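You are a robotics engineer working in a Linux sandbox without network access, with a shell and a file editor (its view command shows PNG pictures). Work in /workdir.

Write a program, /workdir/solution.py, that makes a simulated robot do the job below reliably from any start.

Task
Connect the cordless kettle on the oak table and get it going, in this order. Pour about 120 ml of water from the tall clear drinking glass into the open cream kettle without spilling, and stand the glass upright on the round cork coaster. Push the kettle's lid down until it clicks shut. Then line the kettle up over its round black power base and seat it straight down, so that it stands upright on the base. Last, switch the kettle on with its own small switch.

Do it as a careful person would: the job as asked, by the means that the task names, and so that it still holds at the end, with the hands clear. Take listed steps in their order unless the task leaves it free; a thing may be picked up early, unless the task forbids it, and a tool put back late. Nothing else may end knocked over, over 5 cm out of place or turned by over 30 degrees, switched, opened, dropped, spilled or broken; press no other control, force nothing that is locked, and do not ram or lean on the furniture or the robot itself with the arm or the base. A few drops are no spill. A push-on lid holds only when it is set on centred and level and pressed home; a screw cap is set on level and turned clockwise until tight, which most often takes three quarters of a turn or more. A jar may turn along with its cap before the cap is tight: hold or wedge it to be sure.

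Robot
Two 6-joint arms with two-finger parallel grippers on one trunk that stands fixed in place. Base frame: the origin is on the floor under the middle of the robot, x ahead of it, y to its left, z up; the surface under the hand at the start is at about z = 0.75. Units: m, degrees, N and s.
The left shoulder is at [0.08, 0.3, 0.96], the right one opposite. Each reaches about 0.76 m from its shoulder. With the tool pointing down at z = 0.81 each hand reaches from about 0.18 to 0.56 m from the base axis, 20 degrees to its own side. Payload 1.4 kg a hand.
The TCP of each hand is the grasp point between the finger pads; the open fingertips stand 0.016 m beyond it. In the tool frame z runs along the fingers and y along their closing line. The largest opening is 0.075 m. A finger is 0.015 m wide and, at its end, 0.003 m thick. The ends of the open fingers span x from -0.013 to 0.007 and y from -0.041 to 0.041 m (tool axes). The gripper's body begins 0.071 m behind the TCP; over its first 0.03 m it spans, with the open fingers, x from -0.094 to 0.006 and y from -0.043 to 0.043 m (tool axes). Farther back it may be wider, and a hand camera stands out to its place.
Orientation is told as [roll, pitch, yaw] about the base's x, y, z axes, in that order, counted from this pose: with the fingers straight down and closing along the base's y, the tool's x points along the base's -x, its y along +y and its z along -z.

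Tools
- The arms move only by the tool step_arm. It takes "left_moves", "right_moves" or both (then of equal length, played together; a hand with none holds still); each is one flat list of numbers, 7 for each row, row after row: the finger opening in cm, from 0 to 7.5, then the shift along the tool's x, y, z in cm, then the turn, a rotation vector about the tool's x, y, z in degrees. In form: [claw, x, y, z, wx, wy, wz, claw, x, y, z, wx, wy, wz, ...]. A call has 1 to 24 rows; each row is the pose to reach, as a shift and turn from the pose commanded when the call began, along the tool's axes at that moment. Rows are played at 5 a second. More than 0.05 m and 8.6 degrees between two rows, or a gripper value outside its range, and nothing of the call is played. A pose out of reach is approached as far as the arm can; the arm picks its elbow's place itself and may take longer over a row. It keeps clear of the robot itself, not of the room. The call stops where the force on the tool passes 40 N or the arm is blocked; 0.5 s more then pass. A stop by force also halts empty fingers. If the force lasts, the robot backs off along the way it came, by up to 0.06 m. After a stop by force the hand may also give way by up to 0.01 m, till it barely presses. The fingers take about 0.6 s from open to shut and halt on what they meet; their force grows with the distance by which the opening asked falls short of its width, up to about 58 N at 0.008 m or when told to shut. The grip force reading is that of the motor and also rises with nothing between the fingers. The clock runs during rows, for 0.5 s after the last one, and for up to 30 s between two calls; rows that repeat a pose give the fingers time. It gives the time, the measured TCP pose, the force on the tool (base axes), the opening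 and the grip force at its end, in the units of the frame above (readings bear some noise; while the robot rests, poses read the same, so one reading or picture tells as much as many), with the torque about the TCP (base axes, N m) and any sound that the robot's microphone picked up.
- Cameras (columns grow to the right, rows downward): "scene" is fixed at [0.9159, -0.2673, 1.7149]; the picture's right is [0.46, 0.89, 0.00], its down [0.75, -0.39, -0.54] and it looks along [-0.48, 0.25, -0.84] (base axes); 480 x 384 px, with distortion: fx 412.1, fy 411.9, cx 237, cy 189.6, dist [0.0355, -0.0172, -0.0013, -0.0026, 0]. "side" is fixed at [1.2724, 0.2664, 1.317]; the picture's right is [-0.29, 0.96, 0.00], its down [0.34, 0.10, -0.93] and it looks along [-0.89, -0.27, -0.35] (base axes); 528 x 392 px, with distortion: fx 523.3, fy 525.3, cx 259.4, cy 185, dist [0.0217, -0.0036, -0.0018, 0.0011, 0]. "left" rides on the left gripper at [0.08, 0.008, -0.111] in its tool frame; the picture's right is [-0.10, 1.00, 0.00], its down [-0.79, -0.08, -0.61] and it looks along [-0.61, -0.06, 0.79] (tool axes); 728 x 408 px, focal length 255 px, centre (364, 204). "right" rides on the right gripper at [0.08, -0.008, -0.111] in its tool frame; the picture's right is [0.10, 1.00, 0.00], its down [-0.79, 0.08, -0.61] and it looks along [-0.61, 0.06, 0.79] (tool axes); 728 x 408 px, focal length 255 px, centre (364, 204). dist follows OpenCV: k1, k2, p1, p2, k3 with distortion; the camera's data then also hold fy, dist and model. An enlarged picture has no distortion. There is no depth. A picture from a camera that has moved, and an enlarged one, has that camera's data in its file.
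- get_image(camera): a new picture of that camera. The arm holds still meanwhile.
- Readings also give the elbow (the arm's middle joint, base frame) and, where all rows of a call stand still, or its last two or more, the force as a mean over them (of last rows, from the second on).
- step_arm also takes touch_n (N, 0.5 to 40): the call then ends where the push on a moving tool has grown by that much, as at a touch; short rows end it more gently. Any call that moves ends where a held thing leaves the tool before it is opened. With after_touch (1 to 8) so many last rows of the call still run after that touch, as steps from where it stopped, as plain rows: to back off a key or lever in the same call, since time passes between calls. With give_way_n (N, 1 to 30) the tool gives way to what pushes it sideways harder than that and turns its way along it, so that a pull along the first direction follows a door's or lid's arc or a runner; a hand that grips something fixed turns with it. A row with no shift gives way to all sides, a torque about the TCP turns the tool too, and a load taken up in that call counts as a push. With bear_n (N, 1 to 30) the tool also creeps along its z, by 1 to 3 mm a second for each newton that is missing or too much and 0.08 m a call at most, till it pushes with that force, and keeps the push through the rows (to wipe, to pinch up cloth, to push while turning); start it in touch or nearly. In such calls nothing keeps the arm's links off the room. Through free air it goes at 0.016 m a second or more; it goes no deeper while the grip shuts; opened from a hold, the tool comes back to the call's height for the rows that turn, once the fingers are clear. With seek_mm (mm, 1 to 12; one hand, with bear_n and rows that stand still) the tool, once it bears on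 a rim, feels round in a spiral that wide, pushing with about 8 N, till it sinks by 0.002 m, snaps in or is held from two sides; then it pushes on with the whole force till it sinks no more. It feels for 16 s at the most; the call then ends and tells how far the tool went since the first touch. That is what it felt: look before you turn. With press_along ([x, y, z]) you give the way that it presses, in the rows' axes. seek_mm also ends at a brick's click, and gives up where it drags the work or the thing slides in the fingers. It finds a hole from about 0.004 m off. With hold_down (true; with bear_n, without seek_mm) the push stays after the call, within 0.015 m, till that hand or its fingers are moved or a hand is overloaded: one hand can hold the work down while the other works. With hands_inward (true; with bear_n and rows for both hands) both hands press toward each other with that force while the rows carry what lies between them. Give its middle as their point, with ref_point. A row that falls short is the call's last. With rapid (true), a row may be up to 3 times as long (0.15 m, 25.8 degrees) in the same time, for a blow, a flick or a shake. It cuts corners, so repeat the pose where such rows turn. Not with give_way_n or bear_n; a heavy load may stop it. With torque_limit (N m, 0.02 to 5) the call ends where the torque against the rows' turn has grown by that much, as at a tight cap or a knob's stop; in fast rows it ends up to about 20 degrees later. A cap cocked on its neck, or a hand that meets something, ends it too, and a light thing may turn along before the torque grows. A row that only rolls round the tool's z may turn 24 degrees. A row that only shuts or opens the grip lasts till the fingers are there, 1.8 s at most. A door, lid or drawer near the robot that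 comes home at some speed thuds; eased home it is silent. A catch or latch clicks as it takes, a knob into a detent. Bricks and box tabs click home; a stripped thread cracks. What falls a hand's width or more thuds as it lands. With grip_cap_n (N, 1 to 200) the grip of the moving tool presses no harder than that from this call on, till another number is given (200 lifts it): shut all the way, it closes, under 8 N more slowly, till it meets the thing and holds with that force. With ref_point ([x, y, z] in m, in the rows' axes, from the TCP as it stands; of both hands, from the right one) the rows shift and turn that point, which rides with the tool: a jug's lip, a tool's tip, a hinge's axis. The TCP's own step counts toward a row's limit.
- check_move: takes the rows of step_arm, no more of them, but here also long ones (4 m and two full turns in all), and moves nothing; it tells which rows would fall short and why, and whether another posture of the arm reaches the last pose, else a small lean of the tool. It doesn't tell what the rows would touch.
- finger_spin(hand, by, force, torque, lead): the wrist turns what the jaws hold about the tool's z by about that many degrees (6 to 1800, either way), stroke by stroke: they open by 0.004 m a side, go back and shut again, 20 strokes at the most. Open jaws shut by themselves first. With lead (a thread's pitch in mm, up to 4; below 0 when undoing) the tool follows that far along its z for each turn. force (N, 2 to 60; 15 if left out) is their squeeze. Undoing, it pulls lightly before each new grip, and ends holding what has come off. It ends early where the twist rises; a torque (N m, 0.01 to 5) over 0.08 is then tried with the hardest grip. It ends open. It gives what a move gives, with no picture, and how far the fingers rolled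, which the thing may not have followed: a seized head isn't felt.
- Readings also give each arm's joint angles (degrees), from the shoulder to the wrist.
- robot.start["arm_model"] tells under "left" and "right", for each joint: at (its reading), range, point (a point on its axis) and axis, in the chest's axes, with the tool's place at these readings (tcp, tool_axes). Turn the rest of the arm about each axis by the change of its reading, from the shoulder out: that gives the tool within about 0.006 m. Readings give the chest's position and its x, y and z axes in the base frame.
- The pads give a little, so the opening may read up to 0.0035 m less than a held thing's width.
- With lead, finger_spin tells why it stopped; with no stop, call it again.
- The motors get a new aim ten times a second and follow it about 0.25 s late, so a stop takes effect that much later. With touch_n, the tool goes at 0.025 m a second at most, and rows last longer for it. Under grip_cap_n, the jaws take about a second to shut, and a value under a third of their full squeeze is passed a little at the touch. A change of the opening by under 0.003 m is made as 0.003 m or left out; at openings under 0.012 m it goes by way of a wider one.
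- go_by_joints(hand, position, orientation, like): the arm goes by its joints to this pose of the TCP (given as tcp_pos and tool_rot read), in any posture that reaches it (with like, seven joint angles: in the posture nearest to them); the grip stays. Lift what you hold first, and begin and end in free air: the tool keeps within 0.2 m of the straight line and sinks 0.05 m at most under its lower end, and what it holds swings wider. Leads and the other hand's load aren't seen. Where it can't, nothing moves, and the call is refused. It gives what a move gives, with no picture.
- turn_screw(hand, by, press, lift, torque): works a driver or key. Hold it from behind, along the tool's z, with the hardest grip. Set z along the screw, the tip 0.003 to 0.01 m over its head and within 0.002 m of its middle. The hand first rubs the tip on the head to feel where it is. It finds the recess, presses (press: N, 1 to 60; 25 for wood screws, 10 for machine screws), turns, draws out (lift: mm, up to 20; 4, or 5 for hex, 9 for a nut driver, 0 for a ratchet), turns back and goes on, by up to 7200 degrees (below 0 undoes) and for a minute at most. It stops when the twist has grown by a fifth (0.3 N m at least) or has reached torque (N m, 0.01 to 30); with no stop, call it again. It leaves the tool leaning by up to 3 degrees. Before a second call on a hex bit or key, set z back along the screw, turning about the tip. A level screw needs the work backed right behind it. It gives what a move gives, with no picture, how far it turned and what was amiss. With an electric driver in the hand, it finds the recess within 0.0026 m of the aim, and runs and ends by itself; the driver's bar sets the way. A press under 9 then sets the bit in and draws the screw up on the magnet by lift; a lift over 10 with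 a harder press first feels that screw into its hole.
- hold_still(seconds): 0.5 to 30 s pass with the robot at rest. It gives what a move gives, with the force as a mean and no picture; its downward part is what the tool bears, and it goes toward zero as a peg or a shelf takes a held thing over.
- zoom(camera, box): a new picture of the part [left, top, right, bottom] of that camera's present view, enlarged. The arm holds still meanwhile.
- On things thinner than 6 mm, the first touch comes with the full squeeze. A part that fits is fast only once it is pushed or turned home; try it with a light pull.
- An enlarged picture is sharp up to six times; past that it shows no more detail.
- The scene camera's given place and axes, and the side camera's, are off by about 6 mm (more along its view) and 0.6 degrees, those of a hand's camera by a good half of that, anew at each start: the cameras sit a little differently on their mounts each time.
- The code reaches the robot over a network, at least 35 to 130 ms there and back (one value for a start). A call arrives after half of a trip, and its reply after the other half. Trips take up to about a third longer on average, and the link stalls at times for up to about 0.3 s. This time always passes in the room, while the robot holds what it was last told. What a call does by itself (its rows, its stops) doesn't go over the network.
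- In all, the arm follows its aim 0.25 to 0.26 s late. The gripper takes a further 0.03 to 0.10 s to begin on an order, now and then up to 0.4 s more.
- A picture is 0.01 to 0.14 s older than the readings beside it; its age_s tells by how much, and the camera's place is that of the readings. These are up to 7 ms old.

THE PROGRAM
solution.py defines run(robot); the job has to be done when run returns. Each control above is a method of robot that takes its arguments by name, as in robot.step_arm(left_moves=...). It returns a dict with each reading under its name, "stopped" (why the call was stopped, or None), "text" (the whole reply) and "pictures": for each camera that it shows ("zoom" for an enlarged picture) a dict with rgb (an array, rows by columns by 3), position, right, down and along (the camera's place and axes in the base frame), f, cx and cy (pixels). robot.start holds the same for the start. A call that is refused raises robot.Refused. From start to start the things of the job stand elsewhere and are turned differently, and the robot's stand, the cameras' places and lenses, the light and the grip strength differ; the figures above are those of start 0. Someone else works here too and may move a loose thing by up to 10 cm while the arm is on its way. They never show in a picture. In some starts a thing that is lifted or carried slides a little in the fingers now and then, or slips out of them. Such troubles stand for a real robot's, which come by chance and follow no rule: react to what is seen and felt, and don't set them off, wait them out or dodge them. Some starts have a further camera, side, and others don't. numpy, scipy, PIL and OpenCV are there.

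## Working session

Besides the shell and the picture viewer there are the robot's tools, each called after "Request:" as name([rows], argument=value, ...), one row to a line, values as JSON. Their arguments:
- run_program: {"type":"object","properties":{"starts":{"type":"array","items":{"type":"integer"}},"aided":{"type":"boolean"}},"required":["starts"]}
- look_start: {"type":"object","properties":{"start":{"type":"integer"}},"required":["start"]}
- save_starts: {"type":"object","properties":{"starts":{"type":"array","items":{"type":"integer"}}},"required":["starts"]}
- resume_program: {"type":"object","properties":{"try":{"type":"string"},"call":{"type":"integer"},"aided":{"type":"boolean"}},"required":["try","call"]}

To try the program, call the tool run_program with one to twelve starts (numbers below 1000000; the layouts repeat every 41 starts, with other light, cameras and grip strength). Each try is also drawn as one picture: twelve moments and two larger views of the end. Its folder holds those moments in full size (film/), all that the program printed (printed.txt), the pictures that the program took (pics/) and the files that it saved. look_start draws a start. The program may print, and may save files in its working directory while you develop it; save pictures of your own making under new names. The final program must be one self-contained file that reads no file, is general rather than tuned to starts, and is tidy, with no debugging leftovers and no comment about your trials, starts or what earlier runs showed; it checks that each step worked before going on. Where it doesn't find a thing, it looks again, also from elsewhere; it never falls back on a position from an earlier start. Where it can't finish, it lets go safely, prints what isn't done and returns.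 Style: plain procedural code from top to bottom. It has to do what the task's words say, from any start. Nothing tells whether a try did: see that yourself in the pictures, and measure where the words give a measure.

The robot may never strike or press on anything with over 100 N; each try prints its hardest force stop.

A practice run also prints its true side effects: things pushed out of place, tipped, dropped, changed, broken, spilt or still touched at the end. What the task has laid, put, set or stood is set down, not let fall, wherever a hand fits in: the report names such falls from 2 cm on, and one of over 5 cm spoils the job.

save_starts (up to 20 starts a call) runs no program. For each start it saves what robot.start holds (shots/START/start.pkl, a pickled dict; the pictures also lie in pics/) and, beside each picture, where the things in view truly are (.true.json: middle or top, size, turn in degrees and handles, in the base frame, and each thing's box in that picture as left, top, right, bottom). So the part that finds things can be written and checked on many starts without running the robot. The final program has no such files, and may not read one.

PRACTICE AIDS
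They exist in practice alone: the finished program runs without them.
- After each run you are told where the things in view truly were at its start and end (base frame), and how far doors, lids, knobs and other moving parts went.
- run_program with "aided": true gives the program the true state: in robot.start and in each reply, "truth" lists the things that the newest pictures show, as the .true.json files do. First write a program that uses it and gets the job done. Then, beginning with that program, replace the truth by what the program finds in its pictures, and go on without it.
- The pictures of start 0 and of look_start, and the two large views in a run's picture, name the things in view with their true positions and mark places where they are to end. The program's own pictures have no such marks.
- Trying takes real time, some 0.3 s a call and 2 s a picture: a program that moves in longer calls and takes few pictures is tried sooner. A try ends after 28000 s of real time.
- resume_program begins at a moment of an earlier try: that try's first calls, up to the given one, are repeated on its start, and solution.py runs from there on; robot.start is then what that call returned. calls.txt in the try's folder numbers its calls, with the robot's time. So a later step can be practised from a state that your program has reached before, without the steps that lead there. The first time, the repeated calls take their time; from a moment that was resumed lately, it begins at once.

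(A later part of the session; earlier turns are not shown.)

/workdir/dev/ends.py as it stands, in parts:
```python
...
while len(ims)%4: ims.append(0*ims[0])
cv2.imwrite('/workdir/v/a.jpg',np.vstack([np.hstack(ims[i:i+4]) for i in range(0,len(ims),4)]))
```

Request:
run_program(starts=[840955,347275,485774,931691,880073,716197,43060,629648,338672,875978,73773,214814], aided=false)

```text
start 840955: the program ran to its end; ended at 344 s after 302 calls; force stops 0; side effects: none; picture: runs/047_start840955/film.png
truly, at the start (base frame, m): tall glass middle [0.568, -0.156, 0.838], turned 10.0 degrees; kettle middle [0.526, -0.002, 0.848], turned 10.0 degrees; coaster middle [0.668, -0.271, 0.753], turned 95.0 degrees; kettle lid middle [0.547, 0.003, 1.006], turned to 81.8 degrees (shut 0.0, open 82.0); kettle base top [0.491, 0.348, 0.767], turned 58.0 degrees; kettle switch middle [0.566, -0.093, 0.772], turned to 0.0 degrees (shut 0.0, open 14.0); sugar bowl lid middle [0.48, -0.36, 0.826], turned 90.0 degrees; sugar bowl middle [0.48, -0.36, 0.782], turned 90.0 degrees; kettle base middle [0.491, 0.348, 0.761], turned 58.0 degrees; kettle plug middle [0.47, 0.508, 0.89], turned 0.0 degrees; kettle base cord middle [0.448, 0.48, 0.776]; water jug middle [0.5, -0.6, 0.855], turned 120.0 degrees; upholstery button middle [0.725, -0.39, 0.758], turned 90.0 degrees; iron plug middle [0.72, 0.508, 0.89], turned 0.0 degrees; upholstery button middle [0.72, -0.5, 0.758], turned 90.0 degrees; upholstery button middle [0.77, -0.45, 0.758], turned 90.0 degrees
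truly, at the end (base frame, m): tall glass middle [0.666, -0.269, 0.844], turned -42.0 degrees; kettle middle [0.475, 0.321, 0.864], turned -119.0 degrees; coaster middle [0.668, -0.271, 0.753], turned 95.0 degrees; kettle lid middle [0.489, 0.345, 0.965], turned to -0.0 degrees (shut 0.0, open 82.0); kettle base top [0.491, 0.348, 0.767], turned 58.0 degrees; kettle switch middle [0.38, 0.346, 0.779], turned to 14.0 degrees (shut 0.0, open 14.0); sugar bowl lid middle [0.48, -0.36, 0.826], turned 90.0 degrees; kettle plug middle [0.47, 0.508, 0.89], turned 0.0 degrees; sugar bowl middle [0.48, -0.36, 0.782], turned 90.0 degrees; kettle base middle [0.491, 0.348, 0.761], turned 58.0 degrees; kettle base cord middle [0.448, 0.48, 0.776]
truly, parts that move: kettle lid turns from 0 (shut) to 82 (open) degrees: 81.8 at the start, -0 to 81.9 on the way, -0 at the end; kettle switch turns from 0 (shut) to 14 (open) degrees: 0 at the start, 0 to 14 on the way, 14 at the end; iron heat dial turns from 0 (shut) to 270 (open) degrees: 0 at the start, 0 to 0 on the way, 0 at the end
Trouble with pouring the water into the kettle: the water's level is not to be seen.
Trouble with pouring the water into the kettle: the glass is not where it was.
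Trouble with pouring the water into the kettle: the glass is not where it was.
Trouble with pouring the water into the kettle: not found: glass.
Trouble with pouring the water into the kettle: the glass has been moved.
Poured about 146 ml.
All steps are done.

start 347275: the program ran to its end; ended at 259 s after 199 calls; force stops 0; side effects: none; picture: runs/047_start347275/film.png
truly, at the start (base frame, m): tall glass middle [0.491, -0.224, 0.838], turned -97.0 degrees; kettle middle [0.557, -0.059, 0.848], turned 7.0 degrees; coaster middle [0.616, -0.227, 0.753], turned 16.0 degrees; kettle lid middle [0.579, -0.056, 1.006], turned to 81.8 degrees (shut 0.0, open 82.0); kettle base top [0.602, 0.279, 0.767], turned 102.0 degrees; kettle switch middle [0.593, -0.152, 0.772], turned to 0.0 degrees (shut 0.0, open 14.0); kettle base cord middle [0.497, 0.417, 0.775]; kettle plug middle [0.52, 0.458, 0.89], turned 0.0 degrees; kettle base middle [0.602, 0.279, 0.761], turned 102.0 degrees; sugar bowl lid middle [0.53, -0.41, 0.826], turned 90.0 degrees; sugar bowl middle [0.53, -0.41, 0.782], turned 90.0 degrees; iron plug middle [0.77, 0.458, 0.89], turned 0.0 degrees; water jug middle [0.55, -0.65, 0.855], turned 120.0 degrees
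truly, at the end (base frame, m): tall glass middle [0.62, -0.226, 0.844], turned -129.0 degrees; kettle middle [0.581, 0.259, 0.864], turned -129.0 degrees; coaster middle [0.616, -0.227, 0.753], turned 16.0 degrees; kettle lid middle [0.599, 0.281, 0.965], turned to -0.0 degrees (shut 0.0, open 82.0); kettle base top [0.602, 0.279, 0.767], turned 102.0 degrees; kettle switch middle [0.492, 0.301, 0.778], turned to 14.0 degrees (shut 0.0, open 14.0); kettle plug middle [0.52, 0.458, 0.89], turned 0.0 degrees; sugar bowl lid middle [0.53, -0.41, 0.826], turned 90.0 degrees; kettle base cord middle [0.497, 0.417, 0.775]; sugar bowl middle [0.53, -0.41, 0.782], turned 90.0 degrees
truly, parts that move: kettle lid turns from 0 (shut) to 82 (open) degrees: 81.8 at the start, -0 to 82 on the way, -0 at the end; kettle switch turns from 0 (shut) to 14 (open) degrees: 0 at the start, 0 to 14 on the way, 14 at the end; iron heat dial turns from 0 (shut) to 270 (open) degrees: 0 at the start, 0 to 0 on the way, 0 at the end
Trouble with pouring the water into the kettle: the kettle is not where it was.
Poured about 117 ml.
All steps are done.

start 485774: the program ran to its end; ended at 282 s after 227 calls; force stops 0; side effects: none; picture: runs/047_start485774/film.png
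truly, at the start (base frame, m): tall glass middle [0.493, -0.153, 0.838], turned -103.0 degrees; kettle middle [0.532, 0.011, 0.848], turned 174.0 degrees; coaster middle [0.656, -0.29, 0.753], turned -175.0 degrees; kettle lid middle [0.51, 0.013, 1.006], turned to 81.8 degrees (shut 0.0, open 82.0); kettle base top [0.473, 0.271, 0.767], turned 95.0 degrees; kettle switch middle [0.517, 0.11, 0.772], turned to 0.0 degrees (shut 0.0, open 14.0); sugar bowl lid middle [0.48, -0.36, 0.826], turned 90.0 degrees; sugar bowl middle [0.48, -0.36, 0.782], turned 90.0 degrees; kettle base middle [0.473, 0.271, 0.761], turned 95.0 degrees; kettle base cord middle [0.441, 0.457, 0.773]; kettle plug middle [0.47, 0.508, 0.89], turned 0.0 degrees; water jug middle [0.5, -0.6, 0.855], turned 120.0 degrees; upholstery button middle [0.725, -0.39, 0.758], turned 90.0 degrees; iron plug middle [0.72, 0.508, 0.89], turned 0.0 degrees; upholstery button middle [0.72, -0.5, 0.758], turned 90.0 degrees; upholstery button middle [0.77, -0.45, 0.758], turned 90.0 degrees
truly, at the end (base frame, m): tall glass middle [0.656, -0.291, 0.844], turned -173.0 degrees; kettle middle [0.452, 0.244, 0.864], turned -129.0 degrees; coaster middle [0.656, -0.29, 0.753], turned -175.0 degrees; kettle lid middle [0.47, 0.265, 0.965], turned to -0.0 degrees (shut 0.0, open 82.0); kettle base top [0.473, 0.271, 0.767], turned 95.0 degrees; kettle switch middle [0.363, 0.286, 0.779], turned to 14.0 degrees (shut 0.0, open 14.0); sugar bowl lid middle [0.48, -0.36, 0.826], turned 90.0 degrees; kettle plug middle [0.47, 0.508, 0.89], turned 0.0 degrees; sugar bowl middle [0.48, -0.36, 0.782], turned 90.0 degrees; kettle base middle [0.473, 0.271, 0.761], turned 95.0 degrees; kettle base cord middle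 [0.441, 0.457, 0.773]
truly, parts that move: kettle lid turns from 0 (shut) to 82 (open) degrees: 81.8 at the start, -0 to 81.8 on the way, -0 at the end; kettle switch turns from 0 (shut) to 14 (open) degrees: 0 at the start, 0 to 14 on the way, 14 at the end; iron heat dial turns from 0 (shut) to 270 (open) degrees: 0 at the start, 0 to 0 on the way, 0 at the end
Poured about 115 ml.
All steps are done.

start 931691: the program ran to its end; ended at 256 s after 200 calls; force stops 0; side effects: none; picture: runs/047_start931691/film.png
truly, at the start (base frame, m): tall glass middle [0.354, -0.251, 0.838], turned 39.0 degrees; kettle middle [0.466, 0.012, 0.848], turned -5.0 degrees; coaster middle [0.491, -0.145, 0.753], turned -87.0 degrees; kettle lid middle [0.488, 0.011, 1.006], turned to 81.8 degrees (shut 0.0, open 82.0); kettle base top [0.434, 0.288, 0.767], turned 50.0 degrees; kettle switch middle [0.481, -0.086, 0.772], turned to 0.0 degrees (shut 0.0, open 14.0); sugar bowl lid middle [0.33, -0.36, 0.826], turned 90.0 degrees; kettle base middle [0.434, 0.288, 0.761], turned 50.0 degrees; sugar bowl middle [0.33, -0.36, 0.782], turned 90.0 degrees; kettle base cord middle [0.376, 0.46, 0.773]; kettle plug middle [0.32, 0.508, 0.89], turned 0.0 degrees; upholstery button middle [0.575, -0.39, 0.758], turned 90.0 degrees; iron plug middle [0.57, 0.508, 0.89], turned 0.0 degrees; upholstery button middle [0.57, -0.5, 0.758], turned 90.0 degrees; upholstery button middle [0.62, -0.45, 0.758], turned 90.0 degrees; water jug middle [0.35, -0.6, 0.855], turned 120.0 degrees
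truly, at the end (base frame, m): tall glass middle [0.495, -0.149, 0.844], turned 116.0 degrees; kettle middle [0.415, 0.261, 0.864], turned -129.0 degrees; coaster middle [0.491, -0.145, 0.753], turned -87.0 degrees; kettle lid middle [0.433, 0.283, 0.965], turned to -0.0 degrees (shut 0.0, open 82.0); kettle base top [0.434, 0.288, 0.767], turned 50.0 degrees; kettle switch middle [0.325, 0.303, 0.779], turned to 14.0 degrees (shut 0.0, open 14.0); sugar bowl lid middle [0.33, -0.36, 0.826], turned 90.0 degrees; kettle plug middle [0.32, 0.508, 0.89], turned 0.0 degrees; sugar bowl middle [0.33, -0.36, 0.782], turned 90.0 degrees; kettle base middle [0.434, 0.288, 0.761], turned 50.0 degrees; kettle base cord middle [0.376, 0.46, 0.773]; water jug middle [0.35, -0.6, 0.855], turned 120.0 degrees; iron plug middle [0.57, 0.508, 0.89], turned 0.0 degrees
truly, parts that move: kettle lid turns from 0 (shut) to 82 (open) degrees: 81.8 at the start, -0 to 82 on the way, -0 at the end; kettle switch turns from 0 (shut) to 14 (open) degrees: 0 at the start, 0 to 14 on the way, 14 at the end; iron heat dial turns from 0 (shut) to 270 (open) degrees: 0 at the start, 0 to 0 on the way, 0 at the end
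Poured about 115 ml.
All steps are done.

start 880073: the program ran to its end; ended at 256 s after 202 calls; force stops 0; side effects: none; picture: runs/047_start880073/film.png
truly, at the start (base frame, m): tall glass middle [0.486, -0.117, 0.838], turned -151.0 degrees; kettle middle [0.523, 0.041, 0.848], turned 172.0 degrees; coaster middle [0.581, -0.295, 0.753], turned -94.0 degrees; kettle lid middle [0.501, 0.043, 1.006], turned to 81.8 degrees (shut 0.0, open 82.0); kettle base top [0.545, 0.313, 0.767], turned 65.0 degrees; kettle switch middle [0.512, 0.14, 0.772], turned to 0.0 degrees (shut 0.0, open 14.0); sugar bowl lid middle [0.43, -0.31, 0.826], turned 90.0 degrees; sugar bowl middle [0.43, -0.31, 0.782], turned 90.0 degrees; kettle base middle [0.545, 0.313, 0.761], turned 65.0 degrees; kettle base cord middle [0.468, 0.498, 0.773]; water jug middle [0.45, -0.55, 0.855], turned 120.0 degrees; upholstery button middle [0.675, -0.34, 0.758], turned 90.0 degrees; upholstery button middle [0.67, -0.45, 0.758], turned 90.0 degrees; upholstery button middle [0.72, -0.4, 0.758], turned 90.0 degrees; iron plug middle [0.67, 0.558, 0.89], turned 0.0 degrees; dial middle [0.6, -0.63, 0.798], turned to 0.0 degrees (shut 0.0, open 355.0)
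truly, at the end (base frame, m): tall glass middle [0.582, -0.298, 0.844], turned -141.0 degrees; kettle middle [0.528, 0.29, 0.864], turned -124.0 degrees; coaster middle [0.581, -0.295, 0.753], turned -94.0 degrees; kettle lid middle [0.544, 0.313, 0.965], turned to -0.0 degrees (shut 0.0, open 82.0); kettle base top [0.545, 0.313, 0.767], turned 65.0 degrees; kettle switch middle [0.436, 0.324, 0.779], turned to 14.0 degrees (shut 0.0, open 14.0); sugar bowl lid middle [0.43, -0.31, 0.826], turned 90.0 degrees; sugar bowl middle [0.43, -0.31, 0.782], turned 90.0 degrees; kettle plug middle [0.42, 0.558, 0.89], turned 0.0 degrees; water jug middle [0.45, -0.55, 0.855], turned 120.0 degrees; kettle base cord middle [0.468, 0.498, 0.773]; kettle base middle [0.545, 0.313, 0.761], turned 65.0 degrees
truly, parts that move: kettle lid turns from 0 (shut) to 82 (open) degrees: 81.8 at the start, -0 to 82 on the way, -0 at the end; kettle switch turns from 0 (shut) to 14 (open) degrees: 0 at the start, 0 to 14 on the way, 14 at the end; dial turns from 0 (shut) to 355 (open) degrees: 0 at the start, 0 to 0 on the way, 0 at the end; iron heat dial turns from 0 (shut) to 270 (open) degrees: 0 at the start, 0 to 0 on the way, 0 at the end
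Poured about 120 ml.
All steps are done.

start 716197: the program ran to its end; ended at 318 s after 234 calls; force stops 0; side effects: none; picture: runs/047_start716197/film.png
truly, at the start (base frame, m): tall glass middle [0.392, -0.2, 0.838], turned -8.0 degrees; kettle middle [0.515, -0.046, 0.848], turned -3.0 degrees; coaster middle [0.59, -0.291, 0.753], turned -134.0 degrees; kettle lid middle [0.537, -0.047, 1.006], turned to 81.8 degrees (shut 0.0, open 82.0); kettle base top [0.512, 0.257, 0.767], turned 33.0 degrees; kettle switch middle [0.535, -0.144, 0.772], turned to 0.0 degrees (shut 0.0, open 14.0); sugar bowl lid middle [0.43, -0.41, 0.826], turned 90.0 degrees; kettle plug middle [0.42, 0.458, 0.89], turned 0.0 degrees; sugar bowl middle [0.43, -0.41, 0.782], turned 90.0 degrees; kettle base middle [0.512, 0.257, 0.761], turned 33.0 degrees; kettle base cord middle [0.486, 0.418, 0.774]; iron plug middle [0.67, 0.458, 0.89], turned 0.0 degrees; upholstery button middle [0.675, -0.44, 0.758], turned 90.0 degrees; water jug middle [0.45, -0.65, 0.855], turned 120.0 degrees; upholstery button middle [0.67, -0.55, 0.758], turned 90.0 degrees; upholstery button middle [0.72, -0.5, 0.758], turned 90.0 degrees
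truly, at the end (base frame, m): tall glass middle [0.588, -0.291, 0.844], turned -73.0 degrees; kettle middle [0.493, 0.233, 0.864], turned -130.0 degrees; coaster middle [0.59, -0.291, 0.753], turned -134.0 degrees; kettle lid middle [0.511, 0.254, 0.965], turned to -0.0 degrees (shut 0.0, open 82.0); kettle switch middle [0.404, 0.276, 0.779], turned to 14.0 degrees (shut 0.0, open 14.0); kettle plug middle [0.42, 0.458, 0.89], turned 0.0 degrees; sugar bowl lid middle [0.43, -0.41, 0.826], turned 90.0 degrees; sugar bowl middle [0.43, -0.41, 0.782], turned 90.0 degrees; kettle base cord middle [0.486, 0.418, 0.774]; kettle base middle [0.512, 0.257, 0.761], turned 33.0 degrees
truly, parts that move: kettle lid turns from 0 (shut) to 82 (open) degrees: 81.8 at the start, -0 to 82 on the way, -0 at the end; kettle switch turns from 0 (shut) to 14 (open) degrees: 0 at the start, 0 to 14 on the way, 14 at the end; iron heat dial turns from 0 (shut) to 270 (open) degrees: 0 at the start, 0 to 0 on the way, 0 at the end
Poured about 120 ml.
All steps are done.

start 43060: the program ran to its end; ended at 229 s after 175 calls; force stops 0; side effects: none; picture: runs/047_start43060/film.png
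truly, at the start (base frame, m): tall glass middle [0.473, -0.222, 0.838], turned -160.0 degrees; kettle middle [0.555, -0.06, 0.848], turned 175.0 degrees; coaster middle [0.62, -0.245, 0.753], turned 95.0 degrees; kettle lid middle [0.533, -0.059, 1.006], turned to 81.8 degrees (shut 0.0, open 82.0); kettle base top [0.535, 0.26, 0.767], turned 11.0 degrees; kettle switch middle [0.54, 0.038, 0.772], turned to 0.0 degrees (shut 0.0, open 14.0); kettle base middle [0.535, 0.26, 0.761], turned 11.0 degrees; sugar bowl lid middle [0.48, -0.36, 0.826], turned 90.0 degrees; kettle plug middle [0.47, 0.508, 0.89], turned 0.0 degrees; sugar bowl middle [0.48, -0.36, 0.782], turned 90.0 degrees; kettle base cord middle [0.546, 0.421, 0.783]; water jug middle [0.5, -0.6, 0.855], turned 120.0 degrees; iron plug middle [0.72, 0.508, 0.89], turned 0.0 degrees; upholstery button middle [0.725, -0.39, 0.758], turned 90.0 degrees
truly, at the end (base frame, m): tall glass middle [0.621, -0.245, 0.844], turned 159.0 degrees; kettle middle [0.513, 0.235, 0.864], turned -129.0 degrees; coaster middle [0.62, -0.245, 0.753], turned 95.0 degrees; kettle lid middle [0.531, 0.256, 0.965], turned to -0.0 degrees (shut 0.0, open 82.0); kettle base top [0.535, 0.26, 0.767], turned 11.0 degrees; kettle switch middle [0.424, 0.276, 0.779], turned to 14.0 degrees (shut 0.0, open 14.0); sugar bowl lid middle [0.48, -0.36, 0.826], turned 90.0 degrees; kettle plug middle [0.47, 0.508, 0.89], turned 0.0 degrees; sugar bowl middle [0.48, -0.36, 0.782], turned 90.0 degrees; kettle base middle [0.535, 0.26, 0.761], turned 11.0 degrees; kettle base cord middle [0.546, 0.421, 0.783]
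truly, parts that move: kettle lid turns from 0 (shut) to 82 (open) degrees: 81.8 at the start, -0 to 81.8 on the way, -0 at the end; kettle switch turns from 0 (shut) to 14 (open) degrees: 0 at the start, 0 to 14 on the way, 14 at the end; iron heat dial turns from 0 (shut) to 270 (open) degrees: 0 at the start, 0 to 0 on the way, 0 at the end
Poured about 115 ml.
All steps are done.

start 629648: the program ran to its end; ended at 233 s after 186 calls; force stops 0; side effects: none; picture: runs/047_start629648/film.png
truly, at the start (base frame, m): tall glass middle [0.447, -0.252, 0.838], turned 32.0 degrees; kettle middle [0.458, -0.088, 0.848], turned 169.0 degrees; coaster middle [0.604, -0.29, 0.753], turned 170.0 degrees; kettle lid middle [0.437, -0.084, 1.006], turned to 81.8 degrees (shut 0.0, open 82.0); kettle base top [0.44, 0.253, 0.767], turned 61.0 degrees; kettle switch middle [0.454, 0.012, 0.772], turned to 0.0 degrees (shut 0.0, open 14.0); kettle base middle [0.44, 0.253, 0.761], turned 61.0 degrees; kettle plug middle [0.42, 0.458, 0.89], turned 0.0 degrees; kettle base cord middle [0.402, 0.417, 0.774]; sugar bowl lid middle [0.43, -0.41, 0.826], turned 90.0 degrees; sugar bowl middle [0.43, -0.41, 0.782], turned 90.0 degrees; iron plug middle [0.67, 0.458, 0.89], turned 0.0 degrees; water jug middle [0.45, -0.65, 0.855], turned 120.0 degrees; upholstery button middle [0.675, -0.44, 0.758], turned 90.0 degrees
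truly, at the end (base frame, m): tall glass middle [0.604, -0.291, 0.844], turned 39.0 degrees; kettle middle [0.418, 0.228, 0.864], turned -129.0 degrees; coaster middle [0.604, -0.29, 0.753], turned 170.0 degrees; kettle lid middle [0.437, 0.249, 0.965], turned to -0.0 degrees (shut 0.0, open 82.0); kettle base top [0.44, 0.253, 0.767], turned 61.0 degrees; kettle switch middle [0.33, 0.27, 0.779], turned to 14.0 degrees (shut 0.0, open 14.0); kettle plug middle [0.42, 0.458, 0.89], turned 0.0 degrees; sugar bowl lid middle [0.43, -0.41, 0.826], turned 90.0 degrees; kettle base cord middle [0.402, 0.417, 0.774]; sugar bowl middle [0.43, -0.41, 0.782], turned 90.0 degrees; kettle base middle [0.44, 0.253, 0.761], turned 61.0 degrees
truly, parts that move: kettle lid turns from 0 (shut) to 82 (open) degrees: 81.8 at the start, -0 to 81.9 on the way, -0 at the end; kettle switch turns from 0 (shut) to 14 (open) degrees: 0 at the start, 0 to 14 on the way, 14 at the end; iron heat dial turns from 0 (shut) to 270 (open) degrees: 0 at the start, 0 to 0 on the way, 0 at the end
Poured about 116 ml.
All steps are done.

start 338672: the program ran to its end; ended at 383 s after 283 calls; force stops 0; side effects: none; picture: runs/047_start338672/film.png
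truly, at the start (base frame, m): tall glass middle [0.391, -0.31, 0.838], turned -79.0 degrees; kettle middle [0.459, -0.045, 0.848], turned 60.0 degrees; coaster middle [0.554, -0.331, 0.753], turned -178.0 degrees; kettle lid middle [0.469, -0.026, 1.006], turned to 81.8 degrees (shut 0.0, open 82.0); kettle base top [0.538, 0.299, 0.767], turned -146.0 degrees; kettle switch middle [0.554, -0.072, 0.772], turned to 0.0 degrees (shut 0.0, open 14.0); kettle base cord middle [0.442, 0.33, 0.789]; kettle plug middle [0.42, 0.458, 0.89], turned 0.0 degrees; kettle base middle [0.538, 0.299, 0.761], turned -146.0 degrees; water jug middle [0.45, -0.65, 0.855], turned 120.0 degrees; sugar bowl lid middle [0.43, -0.41, 0.826], turned 90.0 degrees; sugar bowl middle [0.43, -0.41, 0.782], turned 90.0 degrees; iron plug middle [0.67, 0.458, 0.89], turned 0.0 degrees; spray bottle middle [0.42, -0.86, 0.885], turned 70.0 degrees; upholstery button middle [0.675, -0.44, 0.758], turned 90.0 degrees; sponge middle [0.57, -0.88, 0.766]
truly, at the end (base frame, m): tall glass middle [0.556, -0.334, 0.844], turned -57.0 degrees; kettle middle [0.52, 0.272, 0.864], turned -124.0 degrees; coaster middle [0.554, -0.331, 0.753], turned -178.0 degrees; kettle lid middle [0.536, 0.295, 0.965], turned to -0.0 degrees (shut 0.0, open 82.0); kettle base top [0.538, 0.299, 0.767], turned -146.0 degrees; kettle switch middle [0.428, 0.307, 0.779], turned to 13.9 degrees (shut 0.0, open 14.0); kettle plug middle [0.42, 0.458, 0.89], turned 0.0 degrees; sugar bowl lid middle [0.43, -0.41, 0.826], turned 90.0 degrees; kettle base cord middle [0.443, 0.332, 0.787]; sugar bowl middle [0.43, -0.41, 0.782], turned 90.0 degrees; kettle base middle [0.538, 0.299, 0.761], turned -146.0 degrees
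truly, parts that move: kettle lid turns from 0 (shut) to 82 (open) degrees: 81.8 at the start, -0 to 81.9 on the way, -0 at the end; kettle switch turns from 0 (shut) to 14 (open) degrees: 0 at the start, 0 to 13.9 on the way, 13.9 at the end; iron heat dial turns from 0 (shut) to 270 (open) degrees: 0 at the start, 0 to 0 on the way, 0 at the end
Trouble with pouring the water into the kettle: the glass has slid down in the fingers.
Poured about 121 ml.
All steps are done.

start 875978: the program ran to its end; ended at 214 s after 169 calls; force stops 0; side effects: none; picture: runs/047_start875978/film.png
truly, at the start (base frame, m): tall glass middle [0.574, -0.153, 0.838], turned -133.0 degrees; kettle middle [0.533, -0.003, 0.848], turned -174.0 degrees; coaster middle [0.662, -0.279, 0.753], turned 93.0 degrees; kettle lid middle [0.511, -0.006, 1.006], turned to 81.8 degrees (shut 0.0, open 82.0); kettle base top [0.549, 0.238, 0.767], turned 142.0 degrees; kettle switch middle [0.499, 0.091, 0.772], turned to 0.0 degrees (shut 0.0, open 14.0); kettle base cord middle [0.473, 0.369, 0.778]; sugar bowl lid middle [0.53, -0.41, 0.826], turned 90.0 degrees; kettle plug middle [0.52, 0.458, 0.89], turned 0.0 degrees; sugar bowl middle [0.53, -0.41, 0.782], turned 90.0 degrees; kettle base middle [0.549, 0.238, 0.761], turned 142.0 degrees; water jug middle [0.55, -0.65, 0.855], turned 120.0 degrees; iron plug middle [0.77, 0.458, 0.89], turned 0.0 degrees; upholstery button middle [0.775, -0.44, 0.758], turned 90.0 degrees
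truly, at the end (base frame, m): tall glass middle [0.667, -0.278, 0.844], turned 176.0 degrees; kettle middle [0.53, 0.215, 0.864], turned -129.0 degrees; coaster middle [0.663, -0.279, 0.753], turned 93.0 degrees; kettle lid middle [0.548, 0.236, 0.965], turned to -0.0 degrees (shut 0.0, open 82.0); kettle base top [0.549, 0.238, 0.767], turned 142.0 degrees; kettle switch middle [0.441, 0.257, 0.779], turned to 14.0 degrees (shut 0.0, open 14.0); kettle plug middle [0.52, 0.458, 0.89], turned 0.0 degrees; kettle base cord middle [0.473, 0.369, 0.778]; sugar bowl lid middle [0.53, -0.41, 0.826], turned 90.0 degrees; sugar bowl middle [0.53, -0.41, 0.782], turned 90.0 degrees; kettle base middle [0.549, 0.238, 0.761], turned 142.0 degrees
truly, parts that move: kettle lid turns from 0 (shut) to 82 (open) degrees: 81.8 at the start, -0 to 81.9 on the way, -0 at the end; kettle switch turns from 0 (shut) to 14 (open) degrees: 0 at the start, 0 to 14 on the way, 14 at the end; iron heat dial turns from 0 (shut) to 270 (open) degrees: 0 at the start, 0 to 0 on the way, 0 at the end
Poured about 116 ml.
All steps are done.

start 73773: the program ran to its end; ended at 389 s after 321 calls; force stops 0; side effects: none; picture: runs/047_start73773/film.png
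truly, at the start (base frame, m): tall glass middle [0.425, -0.142, 0.838], turned -123.0 degrees; kettle middle [0.534, 0.027, 0.848], turned -9.0 degrees; coaster middle [0.571, -0.249, 0.753], turned -95.0 degrees; kettle lid middle [0.556, 0.024, 1.006], turned to 81.8 degrees (shut 0.0, open 82.0); kettle base top [0.431, 0.411, 0.767], turned -111.0 degrees; kettle switch middle [0.543, -0.072, 0.772], turned to 0.0 degrees (shut 0.0, open 14.0); sugar bowl lid middle [0.43, -0.31, 0.826], turned 90.0 degrees; sugar bowl middle [0.43, -0.31, 0.782], turned 90.0 degrees; kettle base cord middle [0.426, 0.434, 0.793]; kettle base middle [0.431, 0.411, 0.761], turned -111.0 degrees; kettle plug middle [0.42, 0.558, 0.89], turned 0.0 degrees; water jug middle [0.45, -0.55, 0.855], turned 120.0 degrees; upholstery button middle [0.675, -0.34, 0.758], turned 90.0 degrees; upholstery button middle [0.67, -0.45, 0.758], turned 90.0 degrees; upholstery button middle [0.72, -0.4, 0.758], turned 90.0 degrees; iron plug middle [0.67, 0.558, 0.89], turned 0.0 degrees
truly, at the end (base frame, m): tall glass middle [0.568, -0.251, 0.844], turned 160.0 degrees; kettle middle [0.41, 0.386, 0.869], turned -105.0 degrees; coaster middle [0.571, -0.249, 0.753], turned -95.0 degrees; kettle lid middle [0.408, 0.41, 0.971], turned to -0.0 degrees (shut 0.0, open 82.0); kettle base top [0.432, 0.418, 0.767], turned -112.0 degrees; kettle switch middle [0.321, 0.39, 0.774], turned to 14.0 degrees (shut 0.0, open 14.0); sugar bowl lid middle [0.43, -0.31, 0.826], turned 90.0 degrees; sugar bowl middle [0.43, -0.31, 0.782], turned 90.0 degrees; kettle plug middle [0.42, 0.558, 0.89], turned 0.0 degrees; kettle base cord middle [0.427, 0.441, 0.783]; kettle base middle [0.432, 0.418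, 0.761], turned -112.0 degrees; water jug middle [0.45, -0.55, 0.855], turned 120.0 degrees
truly, parts that move: kettle lid turns from 0 (shut) to 82 (open) degrees: 81.8 at the start, -0 to 81.9 on the way, -0 at the end; kettle switch turns from 0 (shut) to 14 (open) degrees: 0 at the start, 0 to 14 on the way, 14 at the end; dial turns from 0 (shut) to 355 (open) degrees: 0 at the start, 0 to 0 on the way, 0 at the end; iron heat dial turns from 0 (shut) to 270 (open) degrees: 0 at the start, 0 to 0 on the way, 0 at the end
Poured about 119 ml.
Trouble with seating the kettle on its base: the kettle is not seated on its base.
Trouble with seating the kettle on its base: the kettle is not seated on its base.
All steps are done.

start 214814: the program ran to its end; ended at 243 s after 186 calls; force stops 0; side effects: none; picture: runs/047_start214814/film.png
truly, at the start (base frame, m): tall glass middle [0.422, -0.278, 0.838], turned 69.0 degrees; kettle middle [0.494, -0.008, 0.848], turned -159.0 degrees; coaster middle [0.611, -0.333, 0.753], turned -83.0 degrees; kettle lid middle [0.474, -0.017, 1.006], turned to 81.8 degrees (shut 0.0, open 82.0); kettle base top [0.458, 0.318, 0.767], turned -162.0 degrees; kettle switch middle [0.437, 0.073, 0.772], turned to 0.0 degrees (shut 0.0, open 14.0); kettle base cord middle [0.382, 0.352, 0.786]; kettle base middle [0.458, 0.318, 0.761], turned -162.0 degrees; kettle plug middle [0.42, 0.458, 0.89], turned 0.0 degrees; sugar bowl lid middle [0.43, -0.41, 0.826], turned 90.0 degrees; sugar bowl middle [0.43, -0.41, 0.782], turned 90.0 degrees; water jug middle [0.45, -0.65, 0.855], turned 120.0 degrees; iron plug middle [0.67, 0.458, 0.89], turned 0.0 degrees; spray bottle middle [0.42, -0.86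, 0.885], turned 70.0 degrees; upholstery button middle [0.675, -0.44, 0.758], turned 90.0 degrees
truly, at the end (base frame, m): tall glass middle [0.613, -0.332, 0.844], turned 79.0 degrees; kettle middle [0.439, 0.294, 0.864], turned -125.0 degrees; coaster middle [0.611, -0.333, 0.753], turned -83.0 degrees; kettle lid middle [0.455, 0.317, 0.965], turned to -0.0 degrees (shut 0.0, open 82.0); kettle switch middle [0.347, 0.33, 0.779], turned to 13.9 degrees (shut 0.0, open 14.0); kettle plug middle [0.42, 0.458, 0.89], turned 0.0 degrees; kettle base cord middle [0.383, 0.353, 0.784]; sugar bowl lid middle [0.43, -0.41, 0.826], turned 90.0 degrees; sugar bowl middle [0.43, -0.41, 0.782], turned 90.0 degrees; kettle base middle [0.458, 0.318, 0.761], turned -162.0 degrees
truly, parts that move: kettle lid turns from 0 (shut) to 82 (open) degrees: 81.8 at the start, -0 to 81.9 on the way, -0 at the end; kettle switch turns from 0 (shut) to 14 (open) degrees: 0 at the start, 0 to 13.9 on the way, 13.9 at the end; iron heat dial turns from 0 (shut) to 270 (open) degrees: 0 at the start, 0 to 0 on the way, 0 at the end
Poured about 123 ml.
All steps are done.
```

```bash
cd /workdir; head -120 runs/047_start840955/calls.txt | cut -c1-110; ls runs/047_start840955/pics/*.png | wc -l
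```

```text
1 1.4 s step_arm
2 2.8 s step_arm
3 3.6 s go_by_joints
4 5.6 s step_arm
5 7.2 s step_arm
6 8.6 s step_arm
7 9.3 s go_by_joints
8 11.3 s step_arm
9 12.7 s step_arm
10 13.9 s step_arm
11 14.0 s get_image
12 14.2 s get_image
13 14.4 s zoom
14 14.5 s zoom
15 14.6 s zoom
16 14.7 s zoom
17 14.8 s zoom
18 28.7 s zoom
19 28.8 s zoom
20 28.9 s zoom
21 29.0 s zoom
22 30.7 s zoom
23 31.0 s zoom
24 31.2 s zoom
25 31.4 s zoom
26 32.8 s step_arm
27 36.1 s step_arm
28 36.2 s get_image
29 36.5 s zoom
30 36.8 s zoom
31 40.2 s step_arm
32 42.9 s step_arm
33 43.0 s get_image
34 43.3 s zoom
35 46.1 s step_arm
36 47.3 s step_arm
37 48.5 s step_arm
38 49.7 s step_arm
39 50.9 s step_arm
40 51.0 s get_image
41 51.2 s get_image
42 51.4 s zoom
43 51.5 s zoom
44 51.5 s zoom
45 51.6 s zoom
46 51.7 s zoom
47 55.9 s zoom
48 56.0 s zoom
49 56.1 s zoom
50 56.2 s zoom
51 57.9 s zoom
52 58.2 s zoom
53 58.4 s zoom
54 58.6 s zoom
55 61.9 s step_arm
56 62.0 s get_image
57 62.3 s zoom
58 62.5 s zoom
59 62.8 s zoom
60 67.3 s step_arm
61 68.5 s step_arm
62 69.8 s step_arm
63 71.0 s step_arm
64 71.0 s get_image
65 71.2 s get_image
66 71.4 s zoom
67 71.5 s zoom
68 71.6 s zoom
69 71.7 s zoom
70 71.8 s zoom
71 76.0 s zoom
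72 76.1 s zoom
73 76.2 s zoom
74 76.3 s zoom
75 77.8 s zoom
76 78.1 s zoom
77 78.3 s zoom
78 78.5 s zoom
79 81.7 s step_arm
80 81.8 s get_image
81 82.1 s zoom
82 82.3 s zoom
83 82.5 s zoom
84 87.1 s step_arm
85 88.3 s step_arm
86 89.5 s step_arm
87 90.8 s step_arm
88 90.8 s get_image
89 91.0 s get_image
90 91.2 s zoom
91 91.2 s zoom
92 91.3 s zoom
93 91.4 s zoom
94 91.5 s zoom
95 96.8 s step_arm
96 98.6 s step_arm
97 98.7 s get_image
98 98.8 s get_image
99 99.0 s zoom
100 99.1 s zoom
101 99.2 s zoom
102 99.3 s zoom
103 99.4 s zoom
104 106.1 s step_arm
105 107.9 s step_arm
106 109.1 s step_arm
107 110.3 s step_arm
108 110.4 s get_image
109 110.6 s get_image
110 110.8 s zoom
111 110.8 s zoom
112 110.9 s zoom
113 111.0 s zoom
114 111.1 s zoom
115 115.3 s zoom
116 115.4 s zoom
117 115.5 s zoom
118 115.6 s zoom
119 117.2 s zoom
120 117.4 s zoom
179
```

View /workdir/runs/047_start840955/film.png

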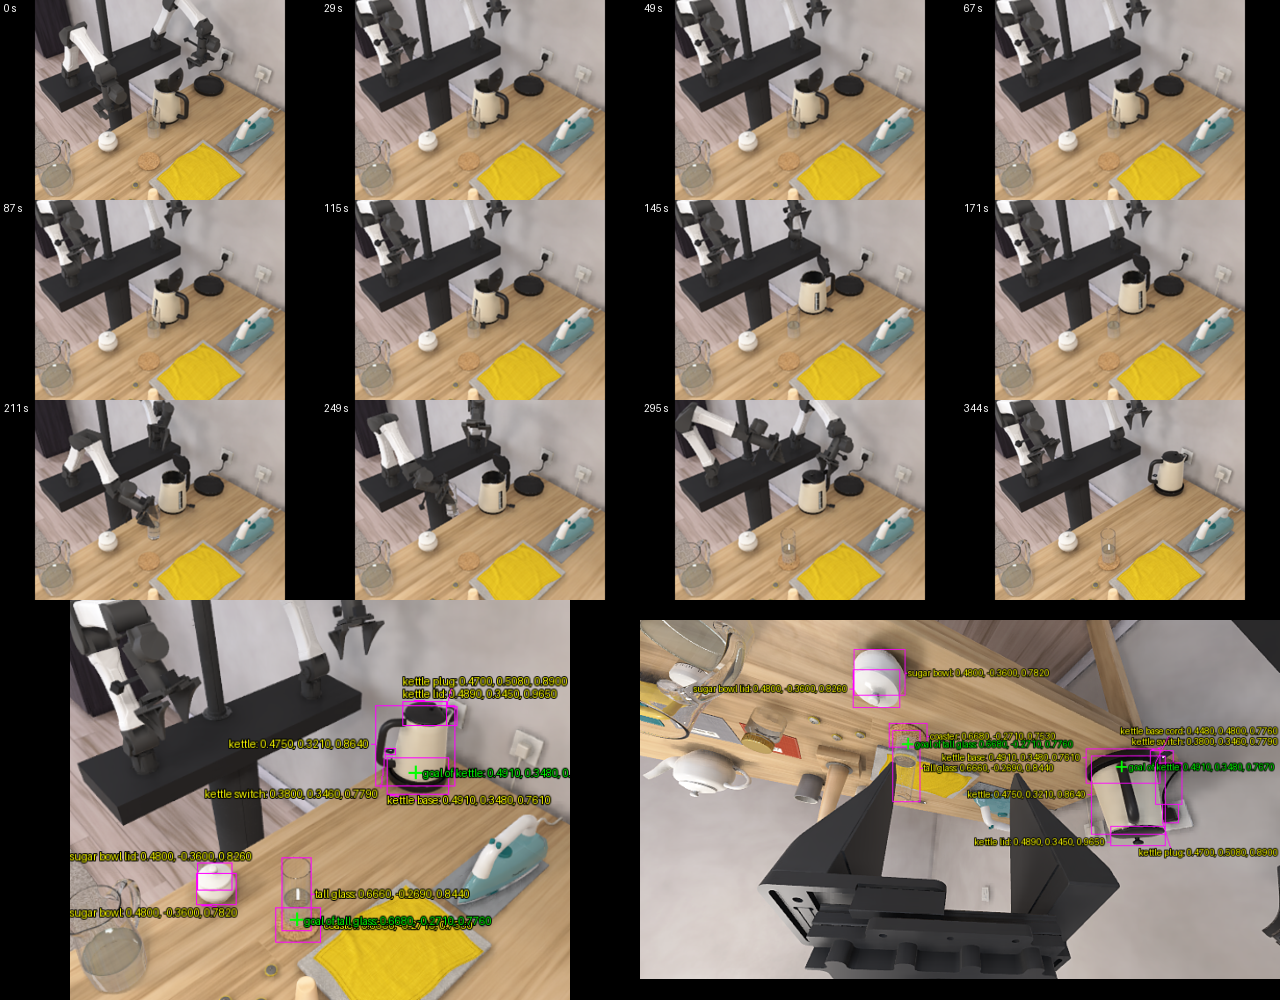

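```bash
cd /workdir; cat > dev/pics.py <<'E'
import cv2,glob,numpy as np,sys
d,w,cols=sys.argv[1],int(sys.argv[2]),int(sys.argv[3]); ims=[]
for n in sys.argv[4].split(','):
    f=glob.glob(f'/workdir/runs/{d}/pics/{int(n):03d}_*.png')[0]; im=cv2.imread(f); h=int(w*0.7)
    s=min(w/im.shape[1],h/im.shape[0]); im=cv2.resize(im,None,fx=s,fy=s,interpolation=cv2.INTER_AREA)
    o=np.zeros((h,w,3),np.uint8); o[:im.shape[0],:im.shape[1]]=im[:h,:w]; cv2.putText(o,f.split('/')[-1],(4,16),0,0.5,(0,255,255),1); ims.append(o)
while len(ims)%cols: ims.append(0*ims[0])
cv2.imwrite('/workdir/v/a.jpg',np.vstack([np.hstack(ims[i:i+cols]) for i in range(0,len(ims),cols)]))
E
ls runs/047_start840955/pics/*.png | xargs -n1 basename | tr '\n' ' ' | sed 's/.png//g; s/_zoom/z/g'; python dev/pics.py 047_start840955 500 3 11,12,13,14,16,22,23,24,25
```

```text
000_left 000_right 000_scene 000_side 013_left 014_right 015z 016z 017z 018z 019z 020z 022z 023z 024z 025z 026z 027z 028z 032_left 033z 034z 038_right 039z 046_left 047_right 048z 049z 050z 051z 052z 053z 055z 056z 057z 058z 059z 060z 061z 064_left 065z 066z 067z 073_left 074_right 075z 076z 077z 078z 079z 080z 082z 083z 084z 085z 086z 087z 088z 091_left 092z 093z 094z 100_left 101_right 102z 103z 104z 105z 106z 110_left 111_right 112z 113z 114z 115z 116z 122_left 123_right 124z 125z 126z 127z 128z 129z 131z 132z 133z 134z 135z 136z 137z 140_left 143_left 145_left 148_left 153_left 154z 159_left 160z 165_left 167_left 170_left 172_left 177_left 178z 183_left 184z 189_right 190z 191z 192z 198_left 199_right 200z 201z 202z 203z 204z 208_right 209z 210z 212_right 214_right 216_right 221_right 224_right 225z 226z 227z 228z 231_right 232z 243_right 244z 245z 248z 250_right 251z 256_right 257z 260z 261z 262z 263z 266_left 268_left 270_left 276z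 277z 278z 279z 281z 283_left 285_left 286z 288_left 290z 292_left 298_left 299z 300z 301z 304z 305z 306z 307_left 309z 310z 311z 312_left 316_left 317z 318z 319z 323_left 326_left 328_left 330z 333z Traceback (most recent call last):
  File "/workdir/dev/pics.py", line 4, in <module>
    f=glob.glob(f'/workdir/runs/{d}/pics/{int(n):03d}_*.png')[0]; im=cv2.imread(f); h=int(w*0.7)
      ~~~~~~~~~~~~~~~~~~~~~~~~~~~~~~~~~~~~~~~~~~~~~~~~~~~~~~~^^^
IndexError: list index out of range
```

View /workdir/v/a.jpg

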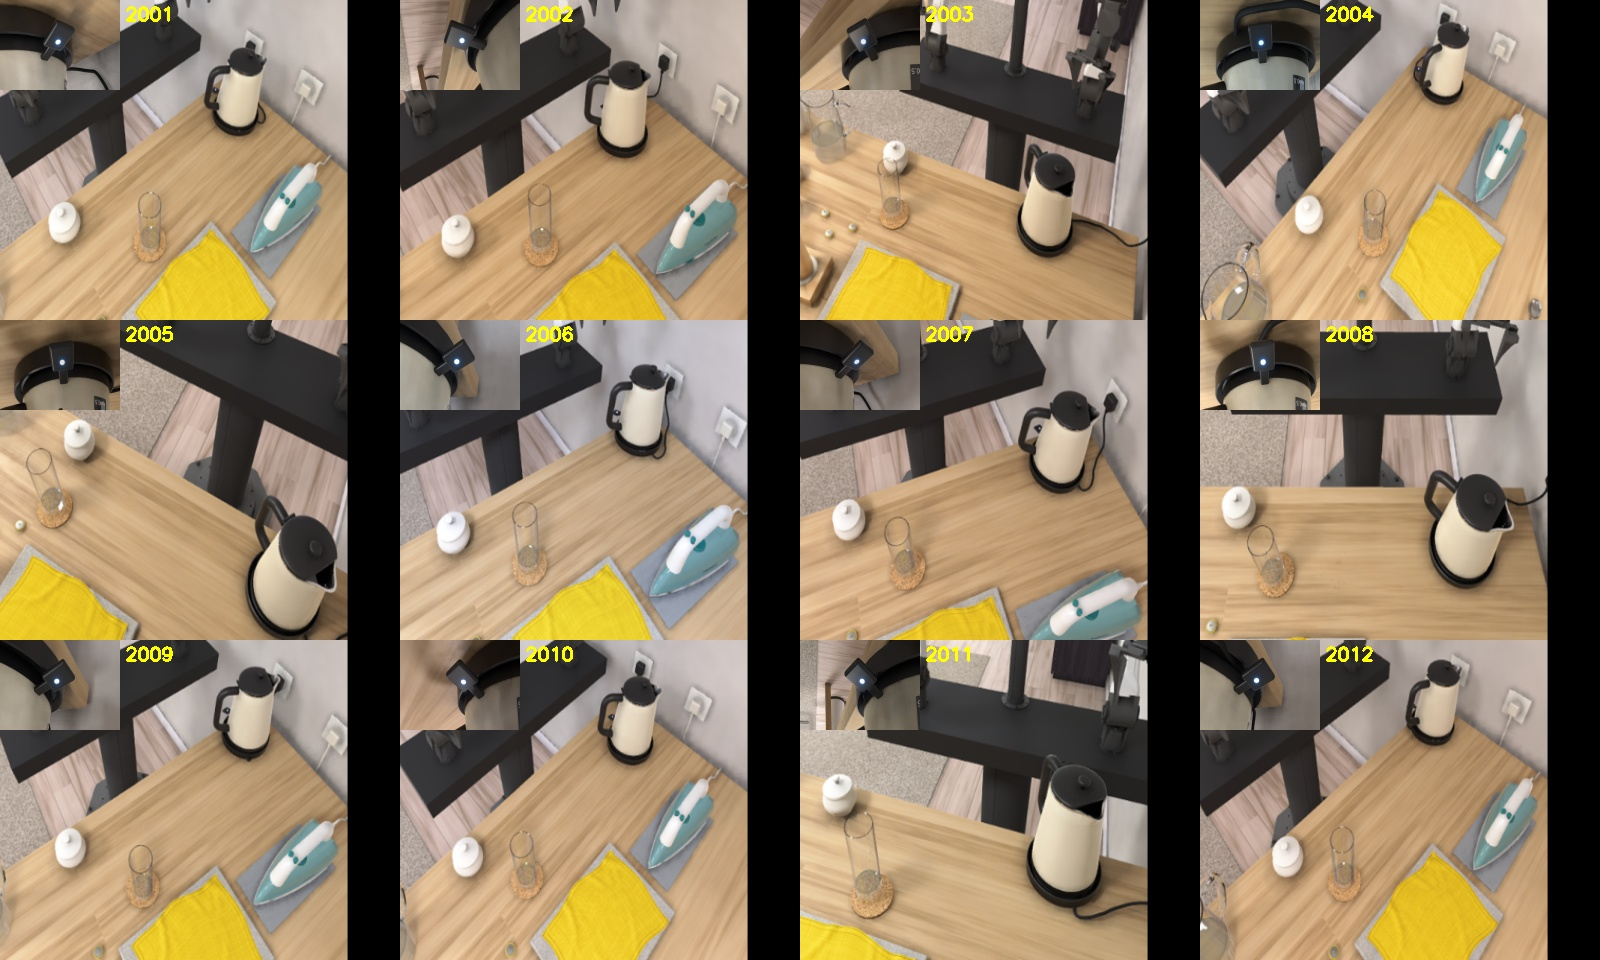

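```bash
cd /workdir; python dev/pics.py 047_start840955 500 3 13,14,15,16,18,25,26,27,28
```

```text
(no output)
```

View /workdir/v/a.jpg

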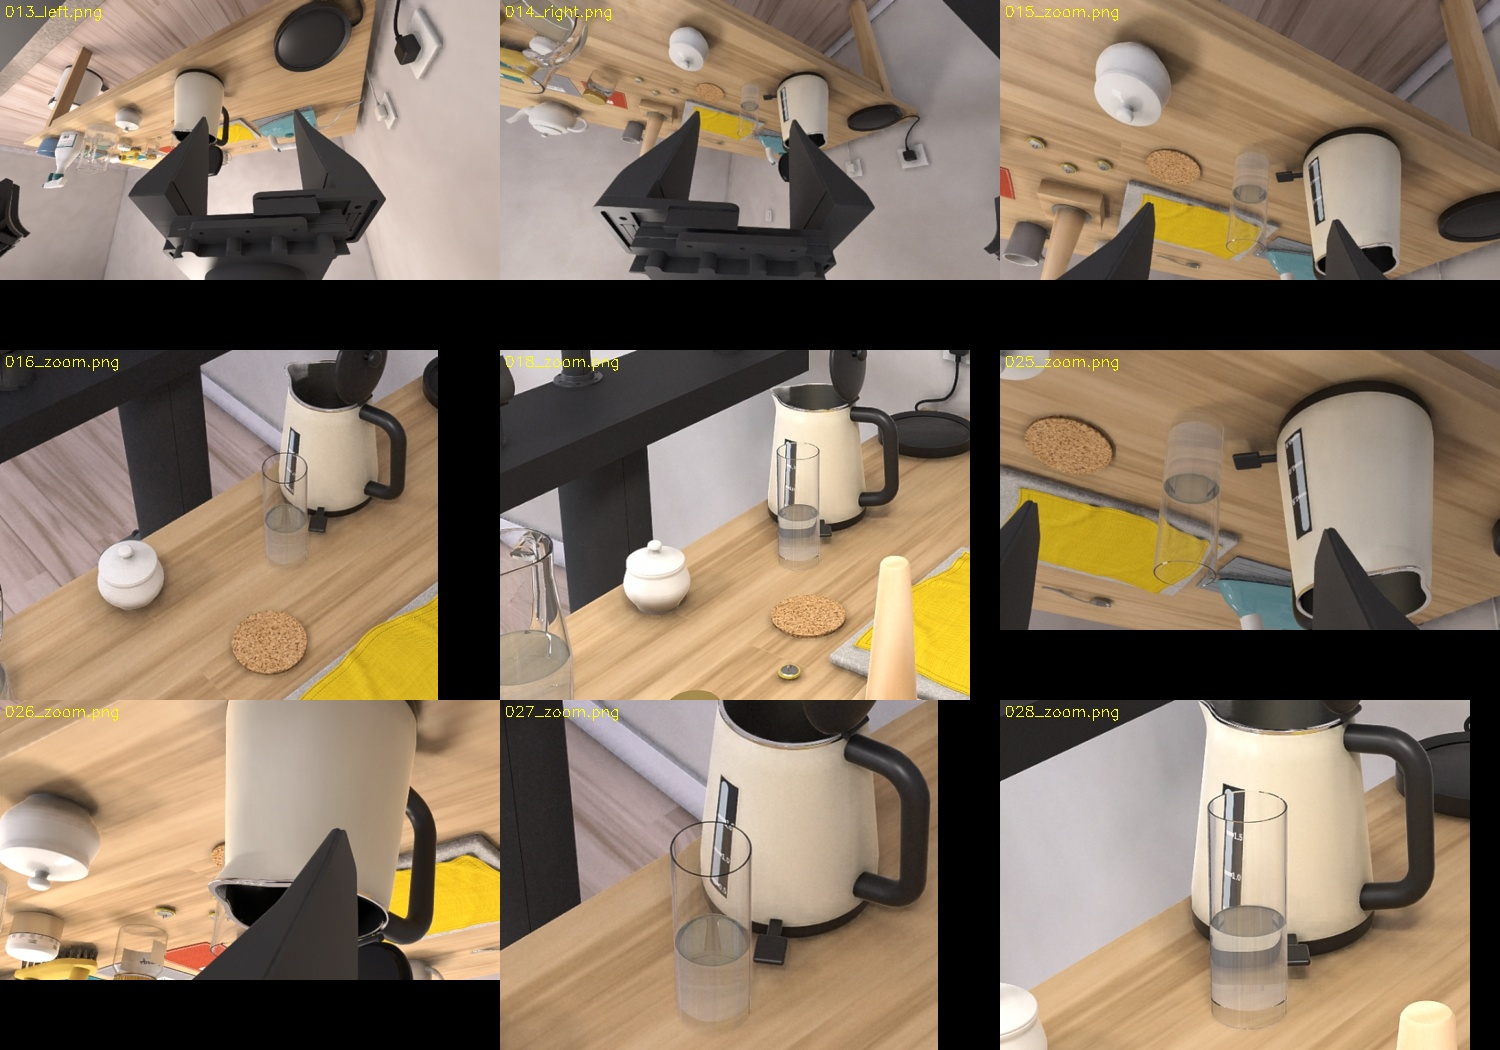

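```bash
cd /workdir; python dev/pics.py 047_start840955 400 4 134,135,136,137,209,210,224,225,226,227,228,232,244,245,251,257; sed -n 195,232p runs/047_start840955/calls.txt | tr '\n' ';'
```

```text
195 213.1 s step_arm;196 213.2 s get_image;197 215.6 s step_arm;198 218.7 s hold_still;199 218.8 s get_image;200 218.9 s zoom;201 219.3 s zoom;202 219.5 s zoom;203 219.8 s zoom;204 222.3 s step_arm;205 222.4 s get_image;206 222.5 s zoom;207 225.7 s step_arm;208 229.9 s step_arm;209 231.4 s hold_still;210 232.8 s step_arm;211 234.4 s hold_still;212 237.0 s hold_still;213 240.6 s step_arm;214 243.0 s step_arm;215 246.1 s hold_still;216 246.2 s get_image;217 246.3 s zoom;218 246.7 s zoom;219 249.4 s step_arm;220 249.5 s zoom;221 253.6 s step_arm;222 253.7 s get_image;223 253.8 s zoom;224 257.4 s step_arm;225 258.6 s step_arm;226 259.9 s step_arm;227 261.7 s step_arm;228 261.8 s get_image;229 262.0 s zoom;230 265.6 s step_arm;231 265.7 s zoom;232 265.8 s zoom;
```

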